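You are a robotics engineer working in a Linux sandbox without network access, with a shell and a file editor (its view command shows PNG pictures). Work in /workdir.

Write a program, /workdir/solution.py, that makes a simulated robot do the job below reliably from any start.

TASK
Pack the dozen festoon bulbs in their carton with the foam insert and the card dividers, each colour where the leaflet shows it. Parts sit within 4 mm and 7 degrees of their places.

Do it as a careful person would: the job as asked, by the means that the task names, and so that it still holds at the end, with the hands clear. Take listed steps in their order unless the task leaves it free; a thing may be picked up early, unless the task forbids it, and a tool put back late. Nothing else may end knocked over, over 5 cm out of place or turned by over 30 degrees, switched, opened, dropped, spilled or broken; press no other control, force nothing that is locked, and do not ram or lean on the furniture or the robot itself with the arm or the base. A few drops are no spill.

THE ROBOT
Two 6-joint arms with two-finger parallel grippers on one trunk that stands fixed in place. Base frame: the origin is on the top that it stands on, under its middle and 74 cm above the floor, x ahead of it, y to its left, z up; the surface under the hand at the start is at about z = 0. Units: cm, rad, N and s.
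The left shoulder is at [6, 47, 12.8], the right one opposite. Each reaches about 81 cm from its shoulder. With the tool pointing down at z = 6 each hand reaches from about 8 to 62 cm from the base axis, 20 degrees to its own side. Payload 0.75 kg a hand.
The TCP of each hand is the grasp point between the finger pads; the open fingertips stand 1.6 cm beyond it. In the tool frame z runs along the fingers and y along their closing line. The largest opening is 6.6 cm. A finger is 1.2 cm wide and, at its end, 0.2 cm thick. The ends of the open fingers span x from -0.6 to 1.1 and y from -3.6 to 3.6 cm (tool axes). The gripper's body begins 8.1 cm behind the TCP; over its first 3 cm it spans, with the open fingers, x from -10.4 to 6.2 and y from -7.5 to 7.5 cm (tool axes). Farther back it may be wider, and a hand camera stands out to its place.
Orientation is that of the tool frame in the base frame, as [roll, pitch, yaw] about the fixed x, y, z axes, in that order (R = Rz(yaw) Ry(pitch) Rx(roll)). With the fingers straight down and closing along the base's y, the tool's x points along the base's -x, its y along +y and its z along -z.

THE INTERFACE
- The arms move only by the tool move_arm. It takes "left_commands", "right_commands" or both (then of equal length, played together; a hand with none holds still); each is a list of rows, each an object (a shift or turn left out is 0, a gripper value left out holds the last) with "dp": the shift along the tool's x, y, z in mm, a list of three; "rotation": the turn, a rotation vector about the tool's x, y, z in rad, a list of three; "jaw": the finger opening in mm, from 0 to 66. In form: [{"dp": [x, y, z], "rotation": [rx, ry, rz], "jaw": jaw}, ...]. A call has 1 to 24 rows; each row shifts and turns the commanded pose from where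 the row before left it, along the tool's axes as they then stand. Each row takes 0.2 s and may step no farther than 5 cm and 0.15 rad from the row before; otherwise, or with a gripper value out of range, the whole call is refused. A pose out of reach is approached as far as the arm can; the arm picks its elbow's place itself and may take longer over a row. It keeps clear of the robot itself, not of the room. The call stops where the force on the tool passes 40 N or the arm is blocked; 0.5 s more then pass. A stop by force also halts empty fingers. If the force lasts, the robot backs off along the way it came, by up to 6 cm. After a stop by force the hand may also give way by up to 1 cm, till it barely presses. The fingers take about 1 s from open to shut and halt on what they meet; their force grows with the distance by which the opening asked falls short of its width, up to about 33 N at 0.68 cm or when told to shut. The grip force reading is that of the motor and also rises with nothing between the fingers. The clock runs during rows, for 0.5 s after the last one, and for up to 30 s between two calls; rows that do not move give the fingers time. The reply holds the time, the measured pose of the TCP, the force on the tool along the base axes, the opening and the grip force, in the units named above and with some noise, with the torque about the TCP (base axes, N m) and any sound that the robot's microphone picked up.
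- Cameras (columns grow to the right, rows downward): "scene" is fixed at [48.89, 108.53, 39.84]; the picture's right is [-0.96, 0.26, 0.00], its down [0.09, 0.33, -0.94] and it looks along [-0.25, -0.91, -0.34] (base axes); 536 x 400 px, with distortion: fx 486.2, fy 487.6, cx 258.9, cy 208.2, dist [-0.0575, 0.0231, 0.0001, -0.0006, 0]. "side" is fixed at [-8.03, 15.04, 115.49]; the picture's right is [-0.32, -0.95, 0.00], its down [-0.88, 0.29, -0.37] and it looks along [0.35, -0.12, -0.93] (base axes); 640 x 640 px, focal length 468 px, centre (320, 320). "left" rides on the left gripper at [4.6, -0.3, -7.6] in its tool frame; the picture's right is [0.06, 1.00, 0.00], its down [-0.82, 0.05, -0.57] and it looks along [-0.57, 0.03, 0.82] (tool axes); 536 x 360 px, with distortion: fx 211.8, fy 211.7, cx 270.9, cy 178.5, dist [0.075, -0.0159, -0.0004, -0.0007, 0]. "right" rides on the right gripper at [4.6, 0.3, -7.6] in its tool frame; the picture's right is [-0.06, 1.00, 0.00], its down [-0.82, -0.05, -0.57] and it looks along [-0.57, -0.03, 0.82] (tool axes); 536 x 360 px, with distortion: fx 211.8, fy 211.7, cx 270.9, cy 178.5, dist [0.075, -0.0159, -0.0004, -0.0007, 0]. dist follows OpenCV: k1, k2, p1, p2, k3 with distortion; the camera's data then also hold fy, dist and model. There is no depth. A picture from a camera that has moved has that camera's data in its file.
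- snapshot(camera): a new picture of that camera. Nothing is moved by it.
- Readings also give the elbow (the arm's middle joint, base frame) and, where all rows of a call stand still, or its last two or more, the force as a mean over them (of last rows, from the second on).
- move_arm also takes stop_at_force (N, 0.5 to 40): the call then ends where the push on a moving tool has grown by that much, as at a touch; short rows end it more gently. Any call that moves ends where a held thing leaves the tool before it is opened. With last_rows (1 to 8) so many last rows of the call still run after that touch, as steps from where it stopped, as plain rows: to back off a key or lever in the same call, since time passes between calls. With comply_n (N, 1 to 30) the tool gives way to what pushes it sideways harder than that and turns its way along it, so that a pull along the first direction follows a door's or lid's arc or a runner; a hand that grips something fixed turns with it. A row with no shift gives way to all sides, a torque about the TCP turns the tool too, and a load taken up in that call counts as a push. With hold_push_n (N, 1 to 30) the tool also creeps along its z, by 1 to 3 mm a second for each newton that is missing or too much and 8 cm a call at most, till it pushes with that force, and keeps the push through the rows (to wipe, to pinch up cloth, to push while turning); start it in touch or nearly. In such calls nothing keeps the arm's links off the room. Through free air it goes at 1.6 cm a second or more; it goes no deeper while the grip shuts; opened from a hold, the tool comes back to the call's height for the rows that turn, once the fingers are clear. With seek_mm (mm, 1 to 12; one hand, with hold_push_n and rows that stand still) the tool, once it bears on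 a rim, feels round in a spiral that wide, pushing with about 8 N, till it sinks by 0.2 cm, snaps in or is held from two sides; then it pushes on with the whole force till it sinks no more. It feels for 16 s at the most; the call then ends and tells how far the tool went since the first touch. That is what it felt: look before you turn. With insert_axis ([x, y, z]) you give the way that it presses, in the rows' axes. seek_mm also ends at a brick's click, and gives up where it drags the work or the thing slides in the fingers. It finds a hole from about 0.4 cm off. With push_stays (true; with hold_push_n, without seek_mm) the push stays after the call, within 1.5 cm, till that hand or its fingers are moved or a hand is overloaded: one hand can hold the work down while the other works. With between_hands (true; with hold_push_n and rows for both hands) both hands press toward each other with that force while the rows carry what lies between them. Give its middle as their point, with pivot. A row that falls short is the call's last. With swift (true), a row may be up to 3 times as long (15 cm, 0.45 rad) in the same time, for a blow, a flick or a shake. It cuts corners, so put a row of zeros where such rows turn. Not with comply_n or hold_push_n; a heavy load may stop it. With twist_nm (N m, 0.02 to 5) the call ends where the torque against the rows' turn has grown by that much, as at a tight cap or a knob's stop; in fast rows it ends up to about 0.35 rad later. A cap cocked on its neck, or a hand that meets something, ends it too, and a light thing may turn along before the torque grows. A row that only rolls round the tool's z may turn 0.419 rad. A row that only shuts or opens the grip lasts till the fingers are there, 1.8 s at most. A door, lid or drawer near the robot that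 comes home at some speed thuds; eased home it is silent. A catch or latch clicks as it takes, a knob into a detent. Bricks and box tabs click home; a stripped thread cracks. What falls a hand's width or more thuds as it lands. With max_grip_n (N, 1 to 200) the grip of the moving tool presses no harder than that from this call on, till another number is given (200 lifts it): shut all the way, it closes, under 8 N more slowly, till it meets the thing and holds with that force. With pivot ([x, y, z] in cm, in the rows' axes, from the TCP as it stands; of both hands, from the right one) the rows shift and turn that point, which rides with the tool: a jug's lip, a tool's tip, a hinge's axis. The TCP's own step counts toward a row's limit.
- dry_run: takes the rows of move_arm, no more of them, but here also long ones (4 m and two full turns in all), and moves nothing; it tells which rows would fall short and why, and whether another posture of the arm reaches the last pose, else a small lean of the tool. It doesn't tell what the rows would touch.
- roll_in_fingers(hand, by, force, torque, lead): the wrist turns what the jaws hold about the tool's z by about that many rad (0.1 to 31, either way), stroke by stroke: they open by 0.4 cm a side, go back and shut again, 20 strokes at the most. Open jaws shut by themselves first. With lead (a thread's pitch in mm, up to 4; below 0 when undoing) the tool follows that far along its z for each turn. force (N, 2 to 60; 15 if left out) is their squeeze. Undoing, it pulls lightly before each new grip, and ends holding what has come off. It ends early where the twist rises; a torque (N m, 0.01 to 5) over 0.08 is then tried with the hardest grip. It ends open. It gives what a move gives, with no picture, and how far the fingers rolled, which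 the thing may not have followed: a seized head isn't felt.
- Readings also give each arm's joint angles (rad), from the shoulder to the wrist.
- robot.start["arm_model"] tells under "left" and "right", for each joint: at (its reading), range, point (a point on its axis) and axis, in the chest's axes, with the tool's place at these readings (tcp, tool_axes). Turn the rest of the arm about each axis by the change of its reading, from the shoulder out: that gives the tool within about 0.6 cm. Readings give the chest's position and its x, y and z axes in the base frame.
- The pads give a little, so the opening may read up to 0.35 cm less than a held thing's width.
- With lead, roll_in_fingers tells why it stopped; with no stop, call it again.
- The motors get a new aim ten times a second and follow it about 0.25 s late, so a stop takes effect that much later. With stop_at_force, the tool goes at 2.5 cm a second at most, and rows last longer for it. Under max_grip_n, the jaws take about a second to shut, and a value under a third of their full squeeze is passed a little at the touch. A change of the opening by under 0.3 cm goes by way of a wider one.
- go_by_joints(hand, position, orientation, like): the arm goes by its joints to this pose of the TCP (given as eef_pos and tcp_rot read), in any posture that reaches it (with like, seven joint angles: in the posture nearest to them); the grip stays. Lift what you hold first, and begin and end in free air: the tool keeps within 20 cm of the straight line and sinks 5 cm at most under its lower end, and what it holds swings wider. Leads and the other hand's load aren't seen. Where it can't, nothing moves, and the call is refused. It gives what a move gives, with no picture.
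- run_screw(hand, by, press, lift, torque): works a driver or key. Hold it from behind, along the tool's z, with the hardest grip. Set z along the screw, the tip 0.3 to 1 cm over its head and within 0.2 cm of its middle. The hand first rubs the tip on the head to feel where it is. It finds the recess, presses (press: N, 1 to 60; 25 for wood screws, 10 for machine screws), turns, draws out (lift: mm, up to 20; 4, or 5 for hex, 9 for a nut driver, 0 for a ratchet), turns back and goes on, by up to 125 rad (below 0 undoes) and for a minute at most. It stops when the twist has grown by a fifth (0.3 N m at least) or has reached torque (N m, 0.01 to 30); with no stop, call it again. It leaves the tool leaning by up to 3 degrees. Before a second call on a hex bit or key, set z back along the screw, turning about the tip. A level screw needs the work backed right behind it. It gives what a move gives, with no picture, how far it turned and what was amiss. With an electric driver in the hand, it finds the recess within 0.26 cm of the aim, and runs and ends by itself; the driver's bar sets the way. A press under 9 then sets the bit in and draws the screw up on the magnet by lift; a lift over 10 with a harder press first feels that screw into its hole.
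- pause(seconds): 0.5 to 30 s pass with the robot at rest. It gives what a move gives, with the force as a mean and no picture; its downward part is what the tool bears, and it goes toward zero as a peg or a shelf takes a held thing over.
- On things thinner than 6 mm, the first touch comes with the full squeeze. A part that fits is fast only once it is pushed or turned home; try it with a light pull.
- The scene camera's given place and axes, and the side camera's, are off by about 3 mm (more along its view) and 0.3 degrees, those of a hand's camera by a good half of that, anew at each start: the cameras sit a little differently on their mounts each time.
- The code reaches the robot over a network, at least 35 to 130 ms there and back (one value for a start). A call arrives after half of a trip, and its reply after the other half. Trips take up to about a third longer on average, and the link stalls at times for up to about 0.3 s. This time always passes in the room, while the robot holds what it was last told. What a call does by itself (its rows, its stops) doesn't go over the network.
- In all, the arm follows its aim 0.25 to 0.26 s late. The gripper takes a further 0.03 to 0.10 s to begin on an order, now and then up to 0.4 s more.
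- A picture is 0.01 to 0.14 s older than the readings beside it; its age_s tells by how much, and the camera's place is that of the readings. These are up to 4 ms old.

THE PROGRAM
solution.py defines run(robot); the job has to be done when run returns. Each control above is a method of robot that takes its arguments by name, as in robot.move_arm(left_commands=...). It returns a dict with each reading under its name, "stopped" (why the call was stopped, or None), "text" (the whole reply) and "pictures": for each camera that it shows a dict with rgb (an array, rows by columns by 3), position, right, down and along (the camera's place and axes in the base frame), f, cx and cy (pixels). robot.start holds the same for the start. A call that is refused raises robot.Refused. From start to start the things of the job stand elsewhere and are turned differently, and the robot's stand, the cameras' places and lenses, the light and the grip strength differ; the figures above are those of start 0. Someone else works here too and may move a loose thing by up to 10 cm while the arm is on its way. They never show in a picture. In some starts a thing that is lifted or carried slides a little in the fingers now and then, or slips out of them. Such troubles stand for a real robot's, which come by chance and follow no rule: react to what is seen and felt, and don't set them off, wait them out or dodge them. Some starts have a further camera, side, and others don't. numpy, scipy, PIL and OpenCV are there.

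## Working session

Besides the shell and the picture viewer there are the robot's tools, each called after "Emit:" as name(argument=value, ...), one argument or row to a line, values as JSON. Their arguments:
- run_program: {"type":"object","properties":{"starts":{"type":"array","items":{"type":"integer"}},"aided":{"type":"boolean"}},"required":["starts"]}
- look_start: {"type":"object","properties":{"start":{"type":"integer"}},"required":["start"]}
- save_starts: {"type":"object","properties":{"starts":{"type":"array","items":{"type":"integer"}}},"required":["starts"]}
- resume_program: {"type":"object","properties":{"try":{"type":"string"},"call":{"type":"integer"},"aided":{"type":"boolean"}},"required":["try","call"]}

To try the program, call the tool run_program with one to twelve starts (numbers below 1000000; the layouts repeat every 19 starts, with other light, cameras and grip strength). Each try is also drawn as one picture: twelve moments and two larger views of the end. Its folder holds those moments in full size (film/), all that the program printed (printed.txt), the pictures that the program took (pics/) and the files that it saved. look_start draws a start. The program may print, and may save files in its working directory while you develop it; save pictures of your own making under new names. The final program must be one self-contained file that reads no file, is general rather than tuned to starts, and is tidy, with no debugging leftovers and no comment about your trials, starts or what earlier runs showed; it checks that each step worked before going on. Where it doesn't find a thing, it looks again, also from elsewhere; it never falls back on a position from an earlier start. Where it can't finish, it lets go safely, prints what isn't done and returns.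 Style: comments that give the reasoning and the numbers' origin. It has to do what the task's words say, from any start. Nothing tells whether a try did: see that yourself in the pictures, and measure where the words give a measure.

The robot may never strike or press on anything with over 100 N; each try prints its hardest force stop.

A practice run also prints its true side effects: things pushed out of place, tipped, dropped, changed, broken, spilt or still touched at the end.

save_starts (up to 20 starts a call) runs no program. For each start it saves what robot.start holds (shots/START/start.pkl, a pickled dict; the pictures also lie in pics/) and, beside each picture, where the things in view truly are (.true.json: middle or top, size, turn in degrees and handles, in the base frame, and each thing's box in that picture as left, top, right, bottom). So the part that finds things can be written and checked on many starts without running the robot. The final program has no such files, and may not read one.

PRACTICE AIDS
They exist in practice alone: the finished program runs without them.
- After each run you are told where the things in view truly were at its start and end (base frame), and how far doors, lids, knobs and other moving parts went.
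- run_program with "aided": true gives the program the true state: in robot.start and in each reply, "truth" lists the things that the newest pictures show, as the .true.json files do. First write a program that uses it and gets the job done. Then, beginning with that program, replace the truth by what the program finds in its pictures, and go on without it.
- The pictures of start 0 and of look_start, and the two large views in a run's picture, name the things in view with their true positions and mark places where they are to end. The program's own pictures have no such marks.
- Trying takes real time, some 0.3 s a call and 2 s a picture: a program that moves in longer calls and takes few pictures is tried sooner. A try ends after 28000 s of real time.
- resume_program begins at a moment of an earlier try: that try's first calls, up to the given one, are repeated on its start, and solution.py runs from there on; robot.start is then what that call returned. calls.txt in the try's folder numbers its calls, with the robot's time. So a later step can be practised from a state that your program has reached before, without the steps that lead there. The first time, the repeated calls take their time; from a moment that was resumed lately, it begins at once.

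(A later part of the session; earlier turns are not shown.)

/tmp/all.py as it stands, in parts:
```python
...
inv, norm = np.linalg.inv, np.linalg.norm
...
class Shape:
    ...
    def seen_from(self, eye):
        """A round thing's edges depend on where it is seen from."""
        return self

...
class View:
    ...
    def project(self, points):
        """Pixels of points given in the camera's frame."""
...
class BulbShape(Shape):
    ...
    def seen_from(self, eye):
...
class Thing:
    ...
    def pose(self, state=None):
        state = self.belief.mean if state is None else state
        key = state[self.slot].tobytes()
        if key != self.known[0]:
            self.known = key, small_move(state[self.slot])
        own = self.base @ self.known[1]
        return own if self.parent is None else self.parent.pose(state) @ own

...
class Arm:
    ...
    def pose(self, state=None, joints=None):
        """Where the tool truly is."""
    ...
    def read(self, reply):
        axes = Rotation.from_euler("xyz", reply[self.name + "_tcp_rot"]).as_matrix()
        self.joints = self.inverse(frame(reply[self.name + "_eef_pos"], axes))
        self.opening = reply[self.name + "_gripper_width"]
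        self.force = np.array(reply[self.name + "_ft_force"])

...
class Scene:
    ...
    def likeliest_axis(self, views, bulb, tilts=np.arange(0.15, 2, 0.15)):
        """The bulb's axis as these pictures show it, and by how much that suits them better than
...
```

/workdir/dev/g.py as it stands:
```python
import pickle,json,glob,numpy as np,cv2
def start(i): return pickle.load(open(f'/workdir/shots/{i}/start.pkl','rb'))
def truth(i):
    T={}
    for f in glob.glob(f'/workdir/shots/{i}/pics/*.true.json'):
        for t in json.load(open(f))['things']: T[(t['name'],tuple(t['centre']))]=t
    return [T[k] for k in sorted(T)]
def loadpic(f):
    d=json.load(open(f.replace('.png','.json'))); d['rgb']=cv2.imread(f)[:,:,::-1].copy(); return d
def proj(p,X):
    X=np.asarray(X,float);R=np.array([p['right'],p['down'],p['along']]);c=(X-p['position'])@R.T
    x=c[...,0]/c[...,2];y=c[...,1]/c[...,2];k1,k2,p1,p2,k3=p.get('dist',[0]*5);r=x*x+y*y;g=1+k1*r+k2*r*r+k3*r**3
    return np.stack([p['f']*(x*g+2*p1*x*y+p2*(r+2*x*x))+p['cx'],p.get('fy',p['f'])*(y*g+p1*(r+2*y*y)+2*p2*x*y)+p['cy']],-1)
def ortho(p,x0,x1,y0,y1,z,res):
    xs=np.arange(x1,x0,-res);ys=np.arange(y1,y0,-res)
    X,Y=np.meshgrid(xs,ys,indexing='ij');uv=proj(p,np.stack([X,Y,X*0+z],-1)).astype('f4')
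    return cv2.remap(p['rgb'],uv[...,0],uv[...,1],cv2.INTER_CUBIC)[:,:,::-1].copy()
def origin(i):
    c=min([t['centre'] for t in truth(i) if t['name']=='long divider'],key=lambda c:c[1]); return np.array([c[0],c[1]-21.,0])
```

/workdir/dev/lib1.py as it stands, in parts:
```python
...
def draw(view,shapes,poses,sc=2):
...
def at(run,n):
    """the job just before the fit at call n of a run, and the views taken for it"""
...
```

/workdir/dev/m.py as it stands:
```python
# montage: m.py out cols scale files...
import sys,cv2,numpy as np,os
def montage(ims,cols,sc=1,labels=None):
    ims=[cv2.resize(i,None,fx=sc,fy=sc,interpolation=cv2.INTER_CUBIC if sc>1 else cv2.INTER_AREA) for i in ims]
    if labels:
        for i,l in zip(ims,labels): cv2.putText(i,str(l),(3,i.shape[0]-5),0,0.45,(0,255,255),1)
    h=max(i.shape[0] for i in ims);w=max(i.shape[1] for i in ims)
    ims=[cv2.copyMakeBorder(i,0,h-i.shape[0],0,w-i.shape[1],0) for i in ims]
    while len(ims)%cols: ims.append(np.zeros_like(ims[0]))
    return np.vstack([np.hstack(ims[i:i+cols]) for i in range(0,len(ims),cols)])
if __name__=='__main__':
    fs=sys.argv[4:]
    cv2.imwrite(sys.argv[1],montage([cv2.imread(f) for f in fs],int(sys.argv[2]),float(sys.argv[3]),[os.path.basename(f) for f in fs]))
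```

```bash
cd /workdir
for r in 33 35 46 28 31 51 40 29 34 43; do echo == $r; grep -E "SLID|TROUBLE in pack|BLOCKED|> set_down" runs/019_start$r/log.txt | cut -c1-110 | awk '!/no place/' | head -5; done
```

```text
== 33
513 SLID green bulb 0.52 0.27 -0.50 0.90 / -111.0 31.9 9.7 proud 10.74
513 TROUBLE in pack_bulb the right arm does not reach far enough
514 > set_down right t=1208
515 > set_down right t=1215
516 > set_down right t=1223
== 35
649 SLID yellow bulb 0.47 0.25 0.62 0.78 / 104.2 14.8 -19.5 proud 10.37
649 TROUBLE in pack_bulb the right arm does not reach far enough
650 > set_down right t=1472
651 > set_down right t=1482
652 > set_down right t=1493
== 46
406 SLID red bulb 0.42 0.26 -0.54 0.68 / -104.6 23.6 15.8 proud 10.72
406 TROUBLE in pack_bulb the right arm does not reach far enough
407 > set_down right t=1023
408 > set_down right t=1035
409 > set_down right t=1044
== 28
500 SLID green bulb 0.42 0.27 -0.44 0.51 / -77.8 56.0 36.3 proud 10.81
500 TROUBLE in pack_bulb the right arm does not reach far enough
501 > set_down right t=1129
502 > set_down right t=1136
503 > set_down right t=1145
== 31
474 SLID green bulb 0.36 0.30 -0.55 0.76 / -97.1 45.9 17.7 proud 10.43
474 TROUBLE in pack_bulb the right arm does not reach far enough
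475 > set_down right t=1046
476 > set_down right t=1054
477 > set_down right t=1063
== 51
313 SLID short divider 0.84 0.25 -0.00 -0.14 / -0.1 1.5 -0.1 proud 0.35
361 SLID red bulb 0.82 0.08 0.01 -0.30 / 1.3 -2.0 -0.6 proud 10.96
615 SLID yellow bulb 0.70 0.06 -0.01 -0.01 / -0.4 -4.3 -0.7 proud 3.28
656 SLID yellow bulb 0.52 0.16 0.39 0.57 / 105.3 16.1 -17.6 proud 10.37
656 TROUBLE in pack_bulb the right arm does not reach far enough
== 40
274 BLOCKED
538 SLID red bulb 0.67 0.14 0.02 -0.18 / 0.5 -7.9 0.4 proud 10.68
545 SLID red bulb 0.61 0.03 -0.00 -0.00 / 0.3 -2.4 0.2 proud 3.46
614 > set_down right t=1395
641 > set_down right t=1455
== 29
663 TROUBLE in pack_bulb the fingers did not get round the red bulb
728 SLID blue bulb 0.44 0.33 0.42 -0.01 / 67.1 -18.3 -34.9 proud 7.15
728 TROUBLE in pack_bulb the right arm does not reach far enough
731 > set_down right t=1638
748 TROUBLE in pack_bulb the blue bulb is not where it was
== 34
362 SLID short divider 0.75 0.30 -0.01 -0.14 / -0.3 1.7 -0.2 proud 0.41
436 SLID yellow bulb 0.57 0.14 0.01 -0.37 / 1.4 -2.5 -0.4 proud 10.25
477 SLID green bulb 0.67 0.14 0.00 -0.67 / 0.6 -3.6 -0.3 proud 10.97
485 SLID green bulb 0.58 -0.12 -0.01 0.11 / -0.5 5.0 -0.7 proud 3.41
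506 TROUBLE in pack_bulb the blue bulb is not where it was
== 43
27 TROUBLE in pack_foam the left arm was stopped: stopped in row 8 (left hand): the held thing left the tool; 
146 SLID long divider 0.89 0.08 0.03 0.44 / -0.1 3.8 -0.3 proud 8.89
281 SLID short divider 0.74 0.48 0.01 0.45 / -0.2 -0.4 0.0 proud 4.41
411 SLID yellow bulb 0.59 0.11 -0.03 -0.27 / -2.6 -4.1 0.7 proud 10.49
433 TROUBLE in pack_bulb the green bulb is not where it was
```

```bash
cd /workdir && cat > /tmp/t.py <<'E'
exec(open('/workdir/dev/lib1.py').read())
np.set_printoptions(precision=2,suppress=True,linewidth=170)
rows=[]
for run,n in (('019_start33',513),('019_start35',649),('019_start46',406),('019_start29',728)):
    J,V=at(run,n);b=J.right.held
    print(run,b.pose()[:3,2],[J.likeliest_axis([v],b) for v in V],J.likeliest_axis(V,b))
    col=[]
    for v in V:
        T=inv(v.camera.pose())@b.pose();im=draw(v,[b.shape.seen_from(inv(T)[:3,3])],[T],3);c=(v.project(T[:3,3])*3).astype(int)+300
        im=cv2.copyMakeBorder(im,300,300,300,300,0);col.append(cv2.convertScaleAbs(im[c[1]-240:c[1]+240,c[0]-220:c[0]+220],alpha=1.6))
    rows.append(np.vstack(col))
cv2.imwrite('/tmp/a.png',np.hstack(rows))
E
OMP_NUM_THREADS=1 python3 /tmp/t.py; grep -E "^(40[0-6]) " runs/019_start46/log.txt | cut -c1-170
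```

```text
019_start33 [-0.    0.01  1.  ] [(array([-0.04, -0.05,  1.  ]), np.float64(-0.012455857594808606)), (array([ 0.7 , -0.64, -0.32]), np.float64(2.5065875280986414))] (array([ 0.7 , -0.64, -0.3 ]), np.float64(1.7728367119123707))
019_start35 [ 0.   -0.01  1.  ] [(array([-0.06, -0.65,  0.76]), np.float64(0.44939887477912066)), (array([-0.63, -0.68, -0.37]), np.float64(5.102505749154044))] (array([-0.63, -0.68, -0.37]), np.float64(4.997559174282587))
019_start46 [ 0.01 -0.    1.  ] [(array([0.09, 0.04, 1.  ]), np.float64(0.1845245909690867)), (array([ 0.66, -0.66, -0.37]), np.float64(3.624232021839857))] (array([ 0.66, -0.66, -0.37]), np.float64(2.5842320218398562))
019_start29 [-0.01  0.    1.  ] [(array([ 0.65, -0.75,  0.1 ]), np.float64(0.8113070106506353)), (array([ 0.03,  0.97, -0.25]), np.float64(2.375998237133027))] (array([-0.13,  0.95, -0.3 ]), np.float64(2.4303311503440383))
400 mv right 24 dq [-1.97 -17.31 36.56 -0. -22.11 1.08] dp [0.01 -0.18 -0.11] F [-7.6 -11.1 -4.5] w 4.28
402 FIT ri+le ca82 tr44 lo70 lo97 sh82 sh77 sh81 fo85 re68 | red b 6.23 9.26 16.29 / -0.2 -0.0 -26.4 d[-0.04 -0.08 -0.02] 0.1
402 FIT ri+le ca81 tr44 lo68 lo97 sh82 sh79 sh81 fo85 re69 | red b 6.20 9.20 16.35 / 0.4 -0.2 -26.4 d[-0.06 -0.13 0.04] 0.7
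402 TRACK red bulb 0.68 0.02 -0.01 -0.00 / -0.0 -0.1 -0.0 proud 10.34
402 > hold right 3.2 0.25 t=1009
403 mv right 8 dq [2.78 0.79 11.87 0.38 -2.87 -1.6 ] dp [-0.26 -0.05 -0.46] F [1.2 0.3 3.4] w 4.28
404 mv right 1 dq [0.09 -0.05 -3.1 -4.13 1.59 4.25] dp [0.08 -0.01 0.11] F [3.8 7.7 1.9] w 4.28
404 steer 2 miss [0.1 0. 0.04] max 0.11 F [3.8 7.7 1.9]
406 FIT ri+le ca84 tr62 lo85 lo94 sh69 sh85 sh77 fo62 re71 | red b 6.19 9.09 9.14 / 0.4 0.4 -26.1 d[-0.01 -0.05 0.03] 0.5
406 FIT ri+le ca84 tr69 lo85 lo94 sh67 sh85 sh77 fo62 re68 | red b 6.15 9.05 9.17 / 1.6 -0.1 -26.2 d[-0.05 -0.08 0.05] 1.8
406 FIT ri+le ca82 tr62 lo83 lo94 sh67 sh85 sh78 fo56 re42 | red b 6.16 9.06 9.16 / 136.8 61.0 92.8 d[-0.03 -0.03 0.02] 4.6
406 SLID red bulb 0.42 0.26 -0.54 0.68 / -104.6 23.6 15.8 proud 10.72
406 > hold right 2.8 0.08 t=1019
406 TROUBLE in hold the right arm does not reach far enough
406 TROUBLE in pack_bulb the right arm does not reach far enough
406 > recover t=1019
406 > rise left t=1019
```

View /tmp/a.png

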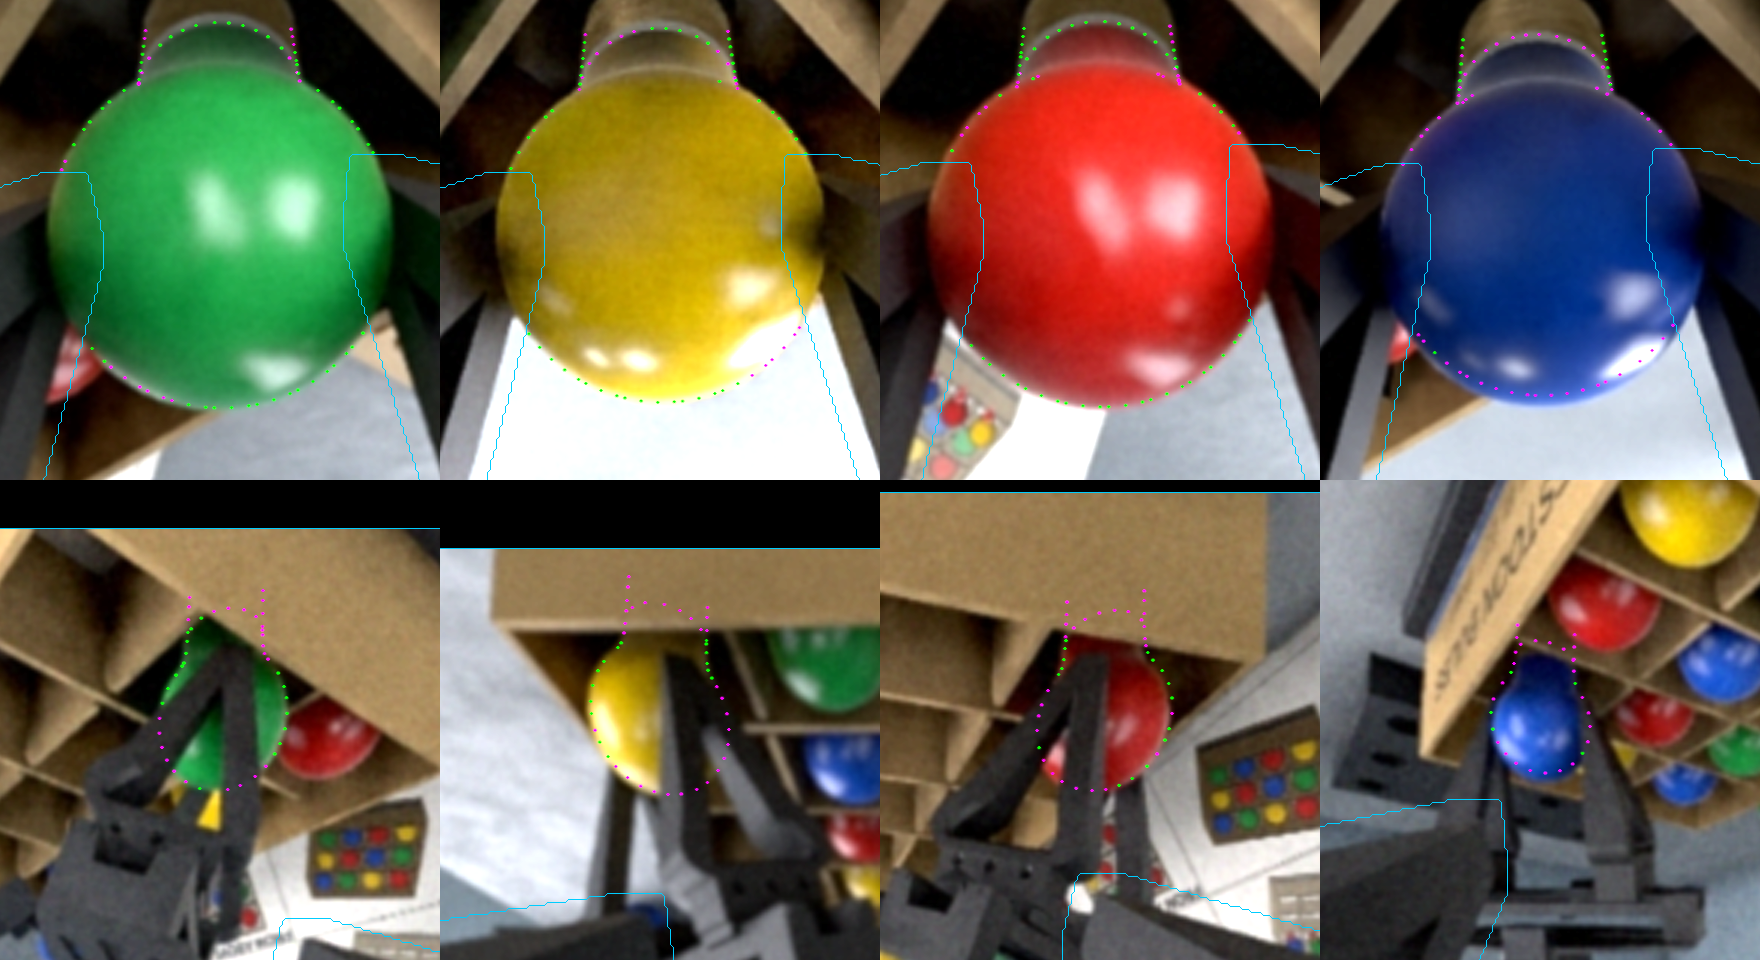

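```bash
cd /workdir && grep -E "^(59[0-9]|60[0-9]|61[0-4]|62[6-9]|63[0-9]|64[01]) " runs/019_start40/log.txt | grep -vE "mv |> (rise|travel|recover)" | cut -c1-150; echo; grep -E "^(65[0-9]|66[0-3]) " runs/019_start29/log.txt | cut -c1-150
```

```text
590 FIT ri+le ca74 tr75 lo70 lo67 sh40 sh57 sh63 fo60 ye61 | yello -0.09 -9.02 7.67 / 0.5 0.2 -46.3 d[-0.02 -0. -0. ] 0.1
590 FIT ri+le ca74 tr75 lo70 lo67 sh40 sh57 sh63 fo60 ye62 | yello -0.11 -8.97 7.74 / 0.4 0.2 -46.4 d[-0.05 0.05 0.06] 0.1
590 TRACK yellow bulb 0.61 0.01 0.00 -0.02 / 0.0 0.1 -0.0 proud 1.72
590 > let_go right 4.75 t=1347
591 jaw [(4.72, 0.1)]
594 jaw [(6.59, 0.1)]
594 > check_bulb yellow bulb t=1357
594 > check_seat yellow bulb 0.7 t=1357
596 FIT le+ri ca81 tr89 lo25 lo71 sh41 sh48 sh67 fo33 ye94 | left -11.26 17.90 22.02 / 179.4 49.1 121.8 d[-0. 0. 0.] 0.0 | yello -0.10 -9.11 6.00 / 0.
596 SEAT yellow bulb -0.00 0.02 0.04 / 0.0 0.0 0.0
596 > pack_bulb t=1361
596 > survey t=1361
596 > take_bulb t=1361
597 !! None ['every row is in reach']
598 !! None ['every row is in reach']
599 !! None ['every row is in reach']
600 !! None ['every row is in reach']
600 > watch right 1.0 t=1367
600 > take right yellow bulb 5.5 3.2 t=1367
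604 FIT ri ye81 | right -16.91 -35.51 15.51 / -179.5 24.9 12.0 d[0. -0. 0.01] 0.0 | yello -21.40 -36.38 5.34 / 0.0 -0.0 -0.2 d[-0.09 -0.03 -0.11] 0.0
605 steer 1 miss [-0.13 -0. 0.09] max 0.16 F [1.6 -0.6 3.5]
606 jaw [(5.51, 0.1)]
607 FIT ri ye81 | right -19.62 -36.02 9.49 / -179.9 25.8 11.7 d[-0. -0. 0.] 0.1 | yello -21.36 -36.37 5.40 / 0.0 -0.0 -0.2 d[0.05 0.01 0.06] 0.0
608 steer 1 miss [0.1 0.02 0.03] max 0.11 F [0.8 -0.2 3.3]
609 FIT ri ye62 | right -21.44 -36.40 6.02 / -179.9 25.6 11.7 d[0. -0. -0.] 0.1 | yello -21.32 -36.37 5.46 / 0.0 -0.0 -0.2 d[0.04 0. 0.06] 0.0
610 steer 1 miss [0.08 -0.05 -0.08] max 0.13 F [1.9 2.5 -3. ]
611 jaw [(4.36, 12.7)]
612 FIT ri ye59 | yello -21.32 -36.31 5.46 / -0.1 0.0 -0.2 d[-0. 0.07 0. ] 0.1
614 > set_down right t=1395
627 jaw [(6.59, 0.1)]
627 > pack_bulb t=1422
627 > survey t=1422
627 > take_bulb t=1422
627 > watch right 1.0 t=1428
627 > take right yellow bulb 5.5 3.2 t=1428
629 FIT ri ca59 tr100 lo92 lo58 sh68 sh66 ye90 | right -19.07 -15.28 15.77 / -179.9 17.5 -108.1 d[-0.05 -0.04 0.01] 0.1 | yello -18.02 -12.43 5.35 / 0
631 steer 2 miss [-0.1 -0.08 -0.28] max 0.31 F [-3.7 -6.2 -0.3]
632 jaw [(5.51, 0.1)]
633 FIT ri ye84 | right -16.85 -12.08 10.10 / -179.7 17.1 12.1 d[0.01 0. -0. ] 0.0 | yello -18.15 -12.53 5.42 / 0.0 -0.0 -0.2 d[-0.12 -0.1 0.07] 0.0
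636 steer 3 miss [0.02 0.08 0.03] max 0.09 F [0.8 0. -0.9]
637 FIT ri ye69 | right -18.24 -12.62 6.04 / 179.8 17.7 11.8 d[0. -0. -0.] 0.1 | yello -18.10 -12.57 5.52 / 0.0 -0.0 -0.2 d[0.05 -0.04 0.09] 0.0
637 steer 0 miss [0.07 0.05 0.13] max 0.16 F [0.8 0. -0.9]
638 jaw [(4.32, 12.1)]
639 FIT ri ye57 | yello -18.14 -12.41 5.52 / -0.8 -0.1 -0.1 d[-0.03 0.16 0. ] 0.8
641 > set_down right t=1455

650 mv right 4 dq [-1.77 -21.63 13.59 -1.13 -3.38 -7.29] dp [0.04 -0.2 0.84] F [2.4 4. -1.9] w 4.74
651 jaw [(6.59, 0.1)]
651 > check_bulb yellow bulb t=1421
651 > check_seat yellow bulb 0.7 t=1421
653 FIT le+ri ca80 tr60 lo45 lo23 sh65 sh71 sh50 fo21 ye100 | left -11.37 17.90 21.89 / 179.0 49.4 121.4 d[-0. -0. -0.] 0.0 | yello -6.14 9.02 6.00 / 
653 SEAT yellow bulb 0.10 0.10 0.03 / -0.0 0.0 -0.2
653 > recover t=1424
653 > rise left t=1424
653 > rise right t=1424
654 mv right 1 dq [-0.49 2.73 -14.39 0.84 14.11 0.35] dp [-0.02 -0.07 0.27] F [7.9 14.8 3.5] w 6.59
654 > pack_bulb t=1425
654 > survey t=1425
654 > take_bulb t=1425
654 > watch right 1.0 t=1426
654 > take right red bulb 5.5 3.2 t=1426
654 > travel right t=1426
656 mv right 34 dq [14.13 4.21 -18.67 -29.1 1.96 25.93] dp [0.44 -0.14 0.55] F [5.2 -0.4 2.6] w 6.59
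657 FIT ri tr100 re88 | right -4.90 -46.56 15.17 / 179.2 19.2 176.0 d[-0.01 0.01 -0.01] 0.1 | red b -0.69 -47.03 5.20 / 0.0 0.0 -0.4 d[0.31 -0.04 -0.4
658 mv right 7 dq [-2.86 7.62 -9.6 -12.2 0.77 0.54] dp [0.26 -0.25 0.1 ] F [0.8 -1.5 4. ] w 6.59
659 mv right 1 dq [-2.3 -0.28 -5.9 -2.13 -2.77 -4.7 ] dp [0.24 -0.11 0.23] F [3.4 -0.6 2.2] w 6.59
660 mv right 1 dq [0.91 0.28 -6.5 -8.51 0.18 12.33] dp [0.2 -0.09 0.21] F [3.8 -1. 1.7] w 6.59
661 mv right 1 dq [-2.23 -3.27 -5.39 6.2 2.99 -9.73] dp [0.13 0. 0.25] F [6.1 -1.1 0.6] w 6.59
662 mv right 1 dq [1.35 -0.89 -26.88 -7.07 13.22 10.65] dp [0.65 -0.1 0.83] F [-4.3 1.4 -2. ] w 6.59
663 mv right 1 dq [4.62 -0.39 -16.28 -4.49 1.6 3.55] dp [0.51 0.03 0.55] F [-1.8 0.5 -4.5] w 6.59
663 steer 6 miss [0.55 0.02 0.54] max 0.77 F [-1.8 0.5 -4.5]
663 TROUBLE in take the fingers did not get round the red bulb
663 TROUBLE in take_bulb the fingers did not get round the red bulb
663 TROUBLE in pack_bulb the fingers did not get round the red bulb
663 > recover t=1440
663 > rise left t=1440
663 > rise right t=1440
```

```bash
cd /workdir && grep -E "^(2[3-9]|3[0-9]|4[0-9]|5[0-9]) " runs/019_start30/log.txt | cut -c1-140 | grep -vE "> (rise|recover|travel)" | head -60; grep FIT runs/019_start36/log.txt | cut -c1-90 | sed -n 3,14p
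```

```text
23 mv left 1 dq [0.41 -0.36 -1.32 6.92 2.37 -6.16] dp [-0.02 0.12 0.03] F [0.4 -0.2 -0.1] w 6.59
23 steer 2 miss [0.03 0.14 0.04] max 0.15 F [0.4 -0.2 -0.1]
24 jaw [(5.51, 0.1)]
25 FIT le sh78 sh85 fo98 | left 1.10 48.09 4.76 / -179.7 0.2 107.7 d[-0.29 -0.05 -0.13] 0.1
26 mv left 2 dq [3.33 -3.77 2.64 5.54 -4.37 -3.16] dp [-0.02 0.18 0.03] F [1.4 -0.2 2.9] w 5.51
27 mv left 1 dq [1.91 -1.94 -0.94 0.58 -0.46 -3.29] dp [0.06 0.07 0.07] F [-3.2 -1. -1. ] w 5.51
28 mv left 1 dq [0.77 -6.54 -0.2 1.67 0.38 -2.08] dp [0.05 0.06 0.18] F [2.5 0.4 -2.1] w 5.51
29 mv left 1 dq [1.4 -6.54 0.45 0.13 -0.35 1.56] dp [0.05 0.05 0.16] F [0.1 -0.6 -4.4] w 5.51
29 steer 4 miss [0.08 0.05 0.1 ] max 0.16 F [0.1 -0.6 -4.4]
30 FIT le sh100 fo98 | left 1.30 48.22 2.90 / -179.4 0.1 107.9 d[-0.03 -0. -0.02] 0.1
31 mv left 1 dq [-1.22 -4.13 -0.02 1.71 -3.14 -4.38] dp [0.1 0.02 0.1 ] F [1.5 1.1 -3.3] w 5.51
32 mv left 1 dq [-0.32 -7.2 0.93 0.1 -0.79 1.67] dp [0.05 0. 0.17] F [2.1 -0.1 -4.7] w 5.51
32 steer 2 miss [0.09 -0. 0.09] max 0.14 F [2.1 -0.1 -4.7]
33 jaw [(3.46, 18.3)]
34 FIT le sh100 fo99 | foam 1.30 48.44 0.03 / 0.1 0.1 18.0 d[-0.03 -0.05 0.01] 0.1
35 mv left 7 dq [-1.44 0.45 -2.24 -2.97 0.78 6.48] dp [0.08 -0.08 0.05] F [0.9 -0.2 -6.1] w 3.46
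36 mv left 6 dq [-3.52 6.74 -7.09 -6.27 5.6 5.18] dp [0.14 -0.19 0.03] F [0.4 -0.7 -4.9] w 3.46
37 mv left 16 dq [-0.82 8.74 -4.61 -14.86 5.8 19.87] dp [-0.08 -0.32 -0.17] F [-7. 2.4 -4.1] w 3.43
38 mv left 21 dq [4.36 3.85 3.35 -15.45 -9.57 13.5 ] dp [0. -0.15 -0.28] F [-5.9 10.2 -2.4] w 3.43
40 FIT le+ri ca67 fo51 | foam 0.12 -0.14 10.52 / 4.6 -1.3 -89.4 d[-0.2 0.02 -0.68] 1.1
40 FIT le+ri ca70 fo51 | foam 0.14 -0.14 10.52 / 4.6 -1.3 -89.4 d[-0.18 0.02 -0.68] 1.0
40 TRACK foam insert 0.51 -0.02 0.01 0.00 / 0.1 -0.1 0.0 proud 11.13
40 > hold left 8.85 0.2 t=153
41 mv left 1 dq [6.26 1.66 13.02 -12.27 -11.27 4.06] dp [0.04 0.09 -0.46] F [7. -11.6 1.5] w 3.43
42 mv left 1 dq [0.27 0.11 -0.97 -4.97 3.19 0.73] dp [-0.09 -0.01 0.03] F [-5.8 8.4 -3.9] w 3.43
42 steer 2 miss [-0.13 0.05 0. ] max 0.23 F [-5.8 8.4 -3.9]
44 FIT le+ri ca69 sh0 fo49 | foam 0.38 -0.36 9.18 / 4.4 -2.3 -89.9 d[-0.06 -0.01 -0.07] 0.3
44 FIT le+ri ca70 sh0 fo49 | foam 0.38 -0.35 9.19 / 4.4 -2.2 -90.0 d[-0.05 -0. -0.06] 0.3
44 TRACK foam insert 0.49 -0.00 0.01 0.01 / 0.1 -0.1 0.1 proud 9.96
44 > hold left 8.75 0.12 t=162
45 mv left 1 dq [-2.99 -0.17 9.91 -3.41 -6.66 -0.47] dp [-0.24 -0.04 -0.29] F [7.6 -10.1 1.7] w 3.43
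46 mv left 1 dq [1.09 -1.62 -1.19 -5.27 3. 1.22] dp [-0.06 -0. 0.12] F [-6. 8.4 -2.4] w 3.43
46 steer 2 miss [-0.08 -0. 0.1 ] max 0.17 F [-6. 8.4 -2.4]
46 > sink left t=168
47 mv left 1 dq [-0.14 -0.73 7.38 -0.13 -6.67 -0.83] dp [-0.03 0.03 -0.18] F [3.6 -5.6 1.9] w 3.43
48 mv left 1 dq [0.61 -0.48 6.09 0.11 -4.83 -0.35] dp [0. 0.06 -0.16] F [4.1 -6.6 3.2] w 3.43
49 mv left 1 dq [0.72 6.32 1.15 -0.31 1.96 -2.53] dp [-0.01 0.08 -0.36] F [4.3 -7.5 9.4] w 3.4
49 > sink left t=172
50 mv left 1 dq [2.32 6.78 3.15 -1.6 3.26 4.75] dp [-0.01 0.17 -0.45] F [-7.1 10.6 -0.2] w 3.4
51 mv left 1 dq [2.1 9.98 10.28 -0.27 -0.85 5.86] dp [-0.04 0.25 -0.83] F [-7.2 11.5 4.2] w 3.38
52 mv left 1 dq [-0.97 -1.09 5.16 1.46 -5.65 -0.87] dp [-0.02 -0.01 -0.1 ] F [2.2 -2.1 4.4] w 3.38
52 BLOCKED
54 FIT le+ri ca10 sh22 sh30 fo24 | foam 0.00 -0.32 8.27 / 2.5 -2.6 -90.0 d[0. 0. 0.] 0.0
54 FIT le+ri ca13 sh22 sh10 fo49 | foam 0.16 -0.29 8.12 / 5.1 -0.7 -89.3 d[0.16 0.03 -0.15] 3.3
54 FIT le+ri ca9 sh20 sh40 fo14 | foam 0.00 -0.32 8.27 / 2.5 -2.6 -90.0 d[0. 0. 0.] 0.0
54 FIT le+ri ca35 sh20 sh40 fo14 | foam 0.00 -0.32 8.27 / 2.5 -2.6 -90.0 d[0. 0. 0.] 0.0
54 FIT le+ri ca29 sh20 sh30 fo14 | foam 0.00 -0.32 8.27 / 2.5 -2.6 -90.0 d[0. 0. 0.] 0.0
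54 FIT le+ri ca29 sh22 sh30 fo24 | foam 0.00 -0.32 8.27 / 2.5 -2.6 -90.0 d[0. 0. 0.] 0.0
54 FIT le+ri ca51 sh22 sh10 fo50 | foam 0.16 -0.29 8.12 / 5.1 -0.7 -89.3 d[0.16 0.03 -0.15] 3.3
54 SLID foam insert 0.50 0.00 0.04 0.03 / 1.7 2.6 -0.4 proud 8.69
54 TROUBLE in pack_foam the foam insert caught on the carton's rim
56 mv left 5 dq [0.62 -0.07 12.53 -0.02 -1.44 3.41] dp [-0.1 0.2 -0.38] F [-0.1 0.7 -4.1] w 3.38
57 mv left 1 dq [1.06 1.68 -6.35 0.14 14.35 -4.41] dp [-0.04 0.16 0.1 ] F [-2.7 3.2 -4.9] w 3.38
57 > pack_foam t=201
58 mv left 1 dq [3.07 -3.54 14.73 -0.21 -12.12 0.85] dp [0.11 0.13 -0.26] F [-6.9 8.9 -2.4] w 3.38
6 FIT sc ca71 tr74 lo77 lo88 sh90 sh86 sh83
6 FIT le ca69 tr93 lo89 lo96 sh93 sh82 sh13 | left -10.99 23.28 22.72 / 176.7 29.7 121.9 d
6 FIT ri+si+sc+le ca73 tr95 lo79 lo81 sh90 sh82 sh65 | right -18.12 -33.30 20.26 / 178.4 5
6 FIT le ca71 tr88 lo84 lo96 sh89 sh67 sh15 | left -11.04 23.20 22.66 / 176.6 29.7 122.0 d
6 FIT ri ca75 tr96 lo90 lo44 | right -18.18 -33.19 20.23 / 178.6 52.2 -132.9 d[1.49 -0.34 
6 FIT si ca73 tr99 lo48 lo56 sh67 sh64 sh67
6 FIT sc ca72 tr76 lo75 lo86 sh93 sh84 sh85
6 FIT le+ri+si+sc ca73 tr95 lo76 lo80 sh89 sh80 sh65 | left -11.00 23.23 22.66 / 176.7 29.
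6 FIT si ca71 tr99 lo38 lo48 sh68 sh53 sh59
6 FIT sc ca69 tr71 lo77 lo92 sh93 sh88 sh80
6 FIT le ca70 tr93 lo91 lo98 sh95 sh86 sh21 | left -10.99 23.26 22.71 / 176.7 29.7 122.0 d
6 FIT ri ca79 tr98 lo90 lo44 | right -18.13 -33.29 20.26 / 178.5 52.2 -132.8 d[-0.24 0.15 
```

```bash
cd /workdir && r=runs/019_start30; python3 dev/m.py /tmp/a.png 2 0.8 $r/o0044_left.jpg $r/o0044_right.jpg $r/o0054_left.jpg $r/o0054_right.jpg; python3 - <<'E'
import pickle
r=pickle.load(open('/workdir/runs/019_start30/rec.pkl','rb'))
for n in (40,44,46,47,48,49,50,51,52,54,57):
    print(n,[(t['centre'],t.get('tilt'),t.get('turn')) for t in r[n-1][2].get('truth',[]) if 'foam' in t['name']])
print([t for t in r[53][2]['truth'] if 'foam' in t['name']])
E
grep " bench" $r/log.txt; grep FIT $r/log.txt | grep -E "^(6|9|1.) " | cut -c1-100 | tail -8; echo; grep FIT runs/019_start36/log.txt | cut -c1-60 | sed -n 15,30p
```

```text
40 [([33.3, 1.4, 12.1], 6, None)]
44 [([33.6, 1.2, 10.8], 7, None)]
46 [([33.2, 1.6, 10.7], 7, None)]
47 [([33.2, 1.6, 10.5], 7, None)]
48 [([33.1, 1.6, 10.1], 8, None)]
49 [([33.2, 1.5, 10.0], 8, None)]
50 [([33.2, 1.3, 10.0], 8, None)]
51 [([33.3, 1.2, 9.9], 7, None)]
52 [([33.3, 1.2, 10.0], 7, None)]
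54 [([33.3, 1.2, 10.0], 7, None)]
57 [([33.4, 1.1, 13.6], 7, None)]
[{'name': 'foam insert', 'centre': [33.3, 1.2, 10.0], 'size': [24.2, 18.1, 2.5], 'yaw': -90.0, 'tilt': 7, 'foot_top_z': [7.0, 12.9]}]
244 END bench [0. 0. 0. 0. 0. 0.]
244 bench [31.21 3.07 0. -0. -0. -0.01]
10 FIT sc ca71 tr38 lo49 lo78 sh76 sh67 sh84
10 FIT le ca20 tr0 lo40 lo73 sh73 sh52 sh48 | left -17.70 22.40 26.62 / 174.2 34.6 133.0 d[-0.35 0.9
10 FIT ri ca73 tr14 | right 3.03 -16.10 27.14 / -174.8 1.0 -179.8 d[1.39 -0.03 -0.15] 4.9
10 FIT si+sc+le+ri ca56 tr33 lo46 lo76 sh81 sh84 sh77
10 FIT si+sc+le+ri le77
12 FIT ri ca58 lo74 lo65 sh37 | right 14.08 -7.58 22.07 / 179.6 17.1 -139.6 d[-0.52 0.23 0.02] 0.5
14 FIT ri ca58 lo2 lo64 sh76 sh12 sh91 | right 11.99 -9.92 20.83 / -179.9 29.2 -139.5 d[-0.22 0.21 0
18 FIT le lo73 sh93 sh98 sh98 fo98 | left -3.90 47.41 21.39 / 179.0 6.2 -179.6 d[-1.22 -1.33 0.07] 2

6 FIT si+sc+le+ri ca74 tr95 lo79 lo81 sh89 sh82 sh68
6 FIT si+sc+le+ri le93
8 FIT ri ca100 | right 14.82 -20.21 21.52 / 180.0 16.0 -140.
11 FIT ri+si+sc+le le98 | right 14.81 -20.25 21.73 / -179.8 
13 FIT ri | right 13.47 -17.53 22.09 / -179.5 16.8 -168.8 d[
16 FIT ri+si+sc+le le97 | right 13.57 -17.61 22.28 / -179.3 
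18 FIT ri ca99 | right 17.21 -21.83 22.32 / -179.9 17.2 -117
21 FIT ri+si+sc+le le97 | right 17.23 -21.85 22.42 / -179.8 
23 FIT ri ca90 | right 12.74 -22.55 20.26 / 180.0 28.0 -140.
26 FIT ri+si+sc+le le99 | right 12.74 -22.46 20.24 / -179.8 
28 FIT ri ca100 | right 10.17 -18.27 20.36 / 180.0 28.3 -168
31 FIT ri+si+sc+le le98 | right 10.20 -18.19 20.20 / -179.5 
33 FIT ri ca100 | right 15.77 -24.76 20.64 / -179.7 28.8 -11
36 FIT ri+si+sc+le le98 | right 15.76 -24.67 20.63 / -179.7 
38 FIT ri ca80 lo85 | right 12.82 -22.44 27.47 / 179.7 17.2 
41 FIT ri+si+sc+le le97 | right 12.87 -22.40 27.42 / 179.6 1
```

View /tmp/a.png

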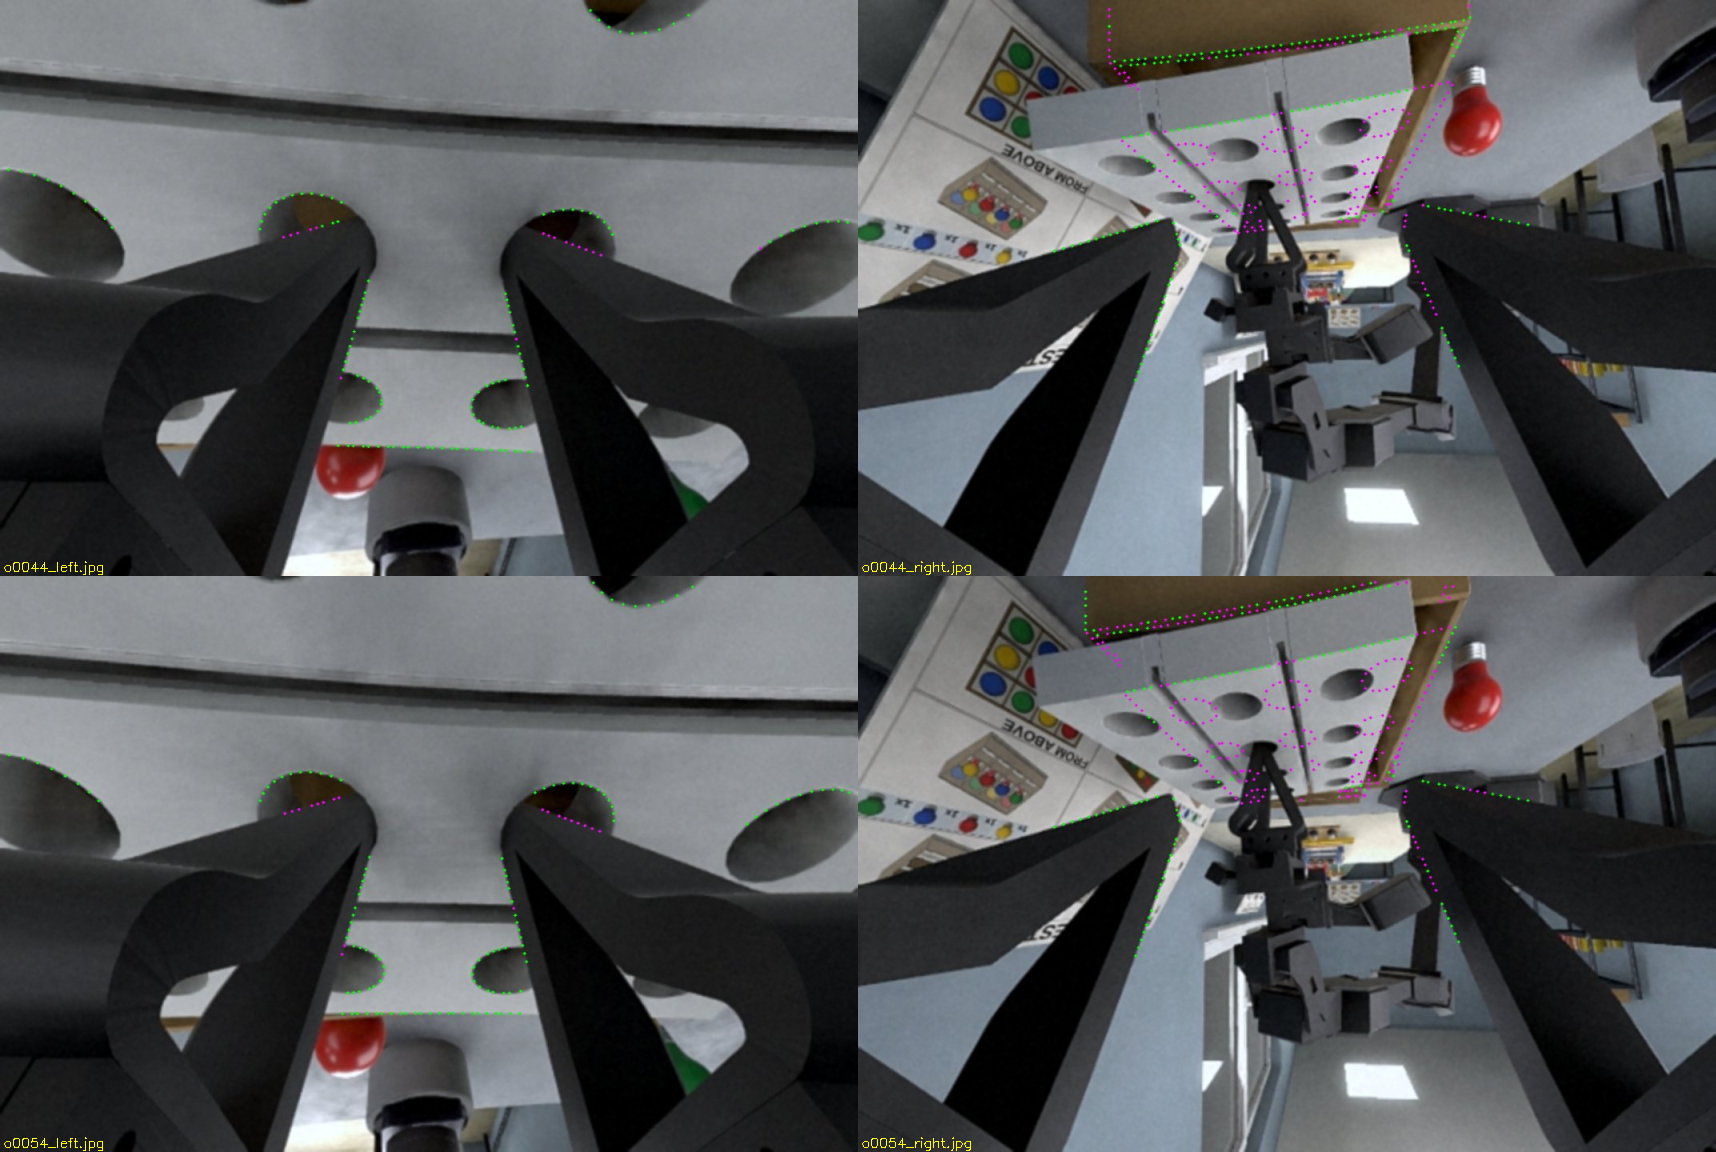

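```bash
cd /workdir && r=runs/019_start30; grep FIT $r/log.txt | grep -E "^(6|10) " | cut -c1-150 | grep -E "\+|FIT (le|ri) " | sed 's/|.*d\[/ d[/' ; python3 dev/m.py /tmp/a.png 2 0.8 $r/o0006_left.jpg $r/o0006_right.jpg $r/o0010_left.jpg $r/o0010_right.jpg runs/019_start36/o0011_right.jpg runs/019_start36/o0031_right.jpg
```

```text
10 FIT ri ca64 tr81  d[0.69 -1.5 0.61] 2.3
10 FIT le ca22 tr10 lo41 lo70 sh79 sh45 sh52  d[-0.34 1.18 0.77] 11.0
10 FIT ri+si+sc+le ca54 tr72 lo45 lo77 sh79 sh83 sh75  d[-0.04 0.01 0.01] 0.0
10 FIT le ca23 tr0 lo49 lo73 sh77 sh9 sh5  d[-0.47 0.7 0.7 ] 10.9
10 FIT ri ca63 tr65  d[2.94 -1.56 0.51] 4.5
10 FIT le+ri+si+sc ca53 tr71 lo49 lo73 sh76 sh77 sh75  d[-0.16 1.05 -0.33] 3.1
10 FIT le ca20 tr0 lo40 lo73 sh73 sh52 sh48  d[-0.35 0.95 0.83] 10.9
10 FIT ri ca73 tr14  d[1.39 -0.03 -0.15] 4.9
10 FIT si+sc+le+ri ca56 tr33 lo46 lo76 sh81 sh84 sh77
10 FIT si+sc+le+ri le77[ WARN:0@0.007] global loadsave.cpp:275 findDecoder imread_('runs/019_start30/o0006_left.jpg'): can't open/read file: check file path/integrity
[ WARN:0@0.007] global loadsave.cpp:275 findDecoder imread_('runs/019_start30/o0006_right.jpg'): can't open/read file: check file path/integrity
Traceback (most recent call last):
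  File "/workdir/dev/m.py", line 13, in <module>
    cv2.imwrite(sys.argv[1],montage([cv2.imread(f) for f in fs],int(sys.argv[2]),float(sys.argv[3]),[os.path.basename(f) for f in fs]))
                            ~~~~~~~^^^^^^^^^^^^^^^^^^^^^^^^^^^^^^^^^^^^^^^^^^^^^^^^^^^^^^^^^^^^^^^^^^^^^^^^^^^^^^^^^^^^^^^^^^^^^^^^^^^
  File "/workdir/dev/m.py", line 4, in montage
    ims=[cv2.resize(i,None,fx=sc,fy=sc,interpolation=cv2.INTER_CUBIC if sc>1 else cv2.INTER_AREA) for i in ims]
         ~~~~~~~~~~^^^^^^^^^^^^^^^^^^^^^^^^^^^^^^^^^^^^^^^^^^^^^^^^^^^^^^^^^^^^^^^^^^^^^^^^^^^^^^
cv2.error: OpenCV(4.12.0) /io/opencv/modules/imgproc/src/resize.cpp:4208: error: (-215:Assertion failed) !ssize.empty() in function 'resize'
```

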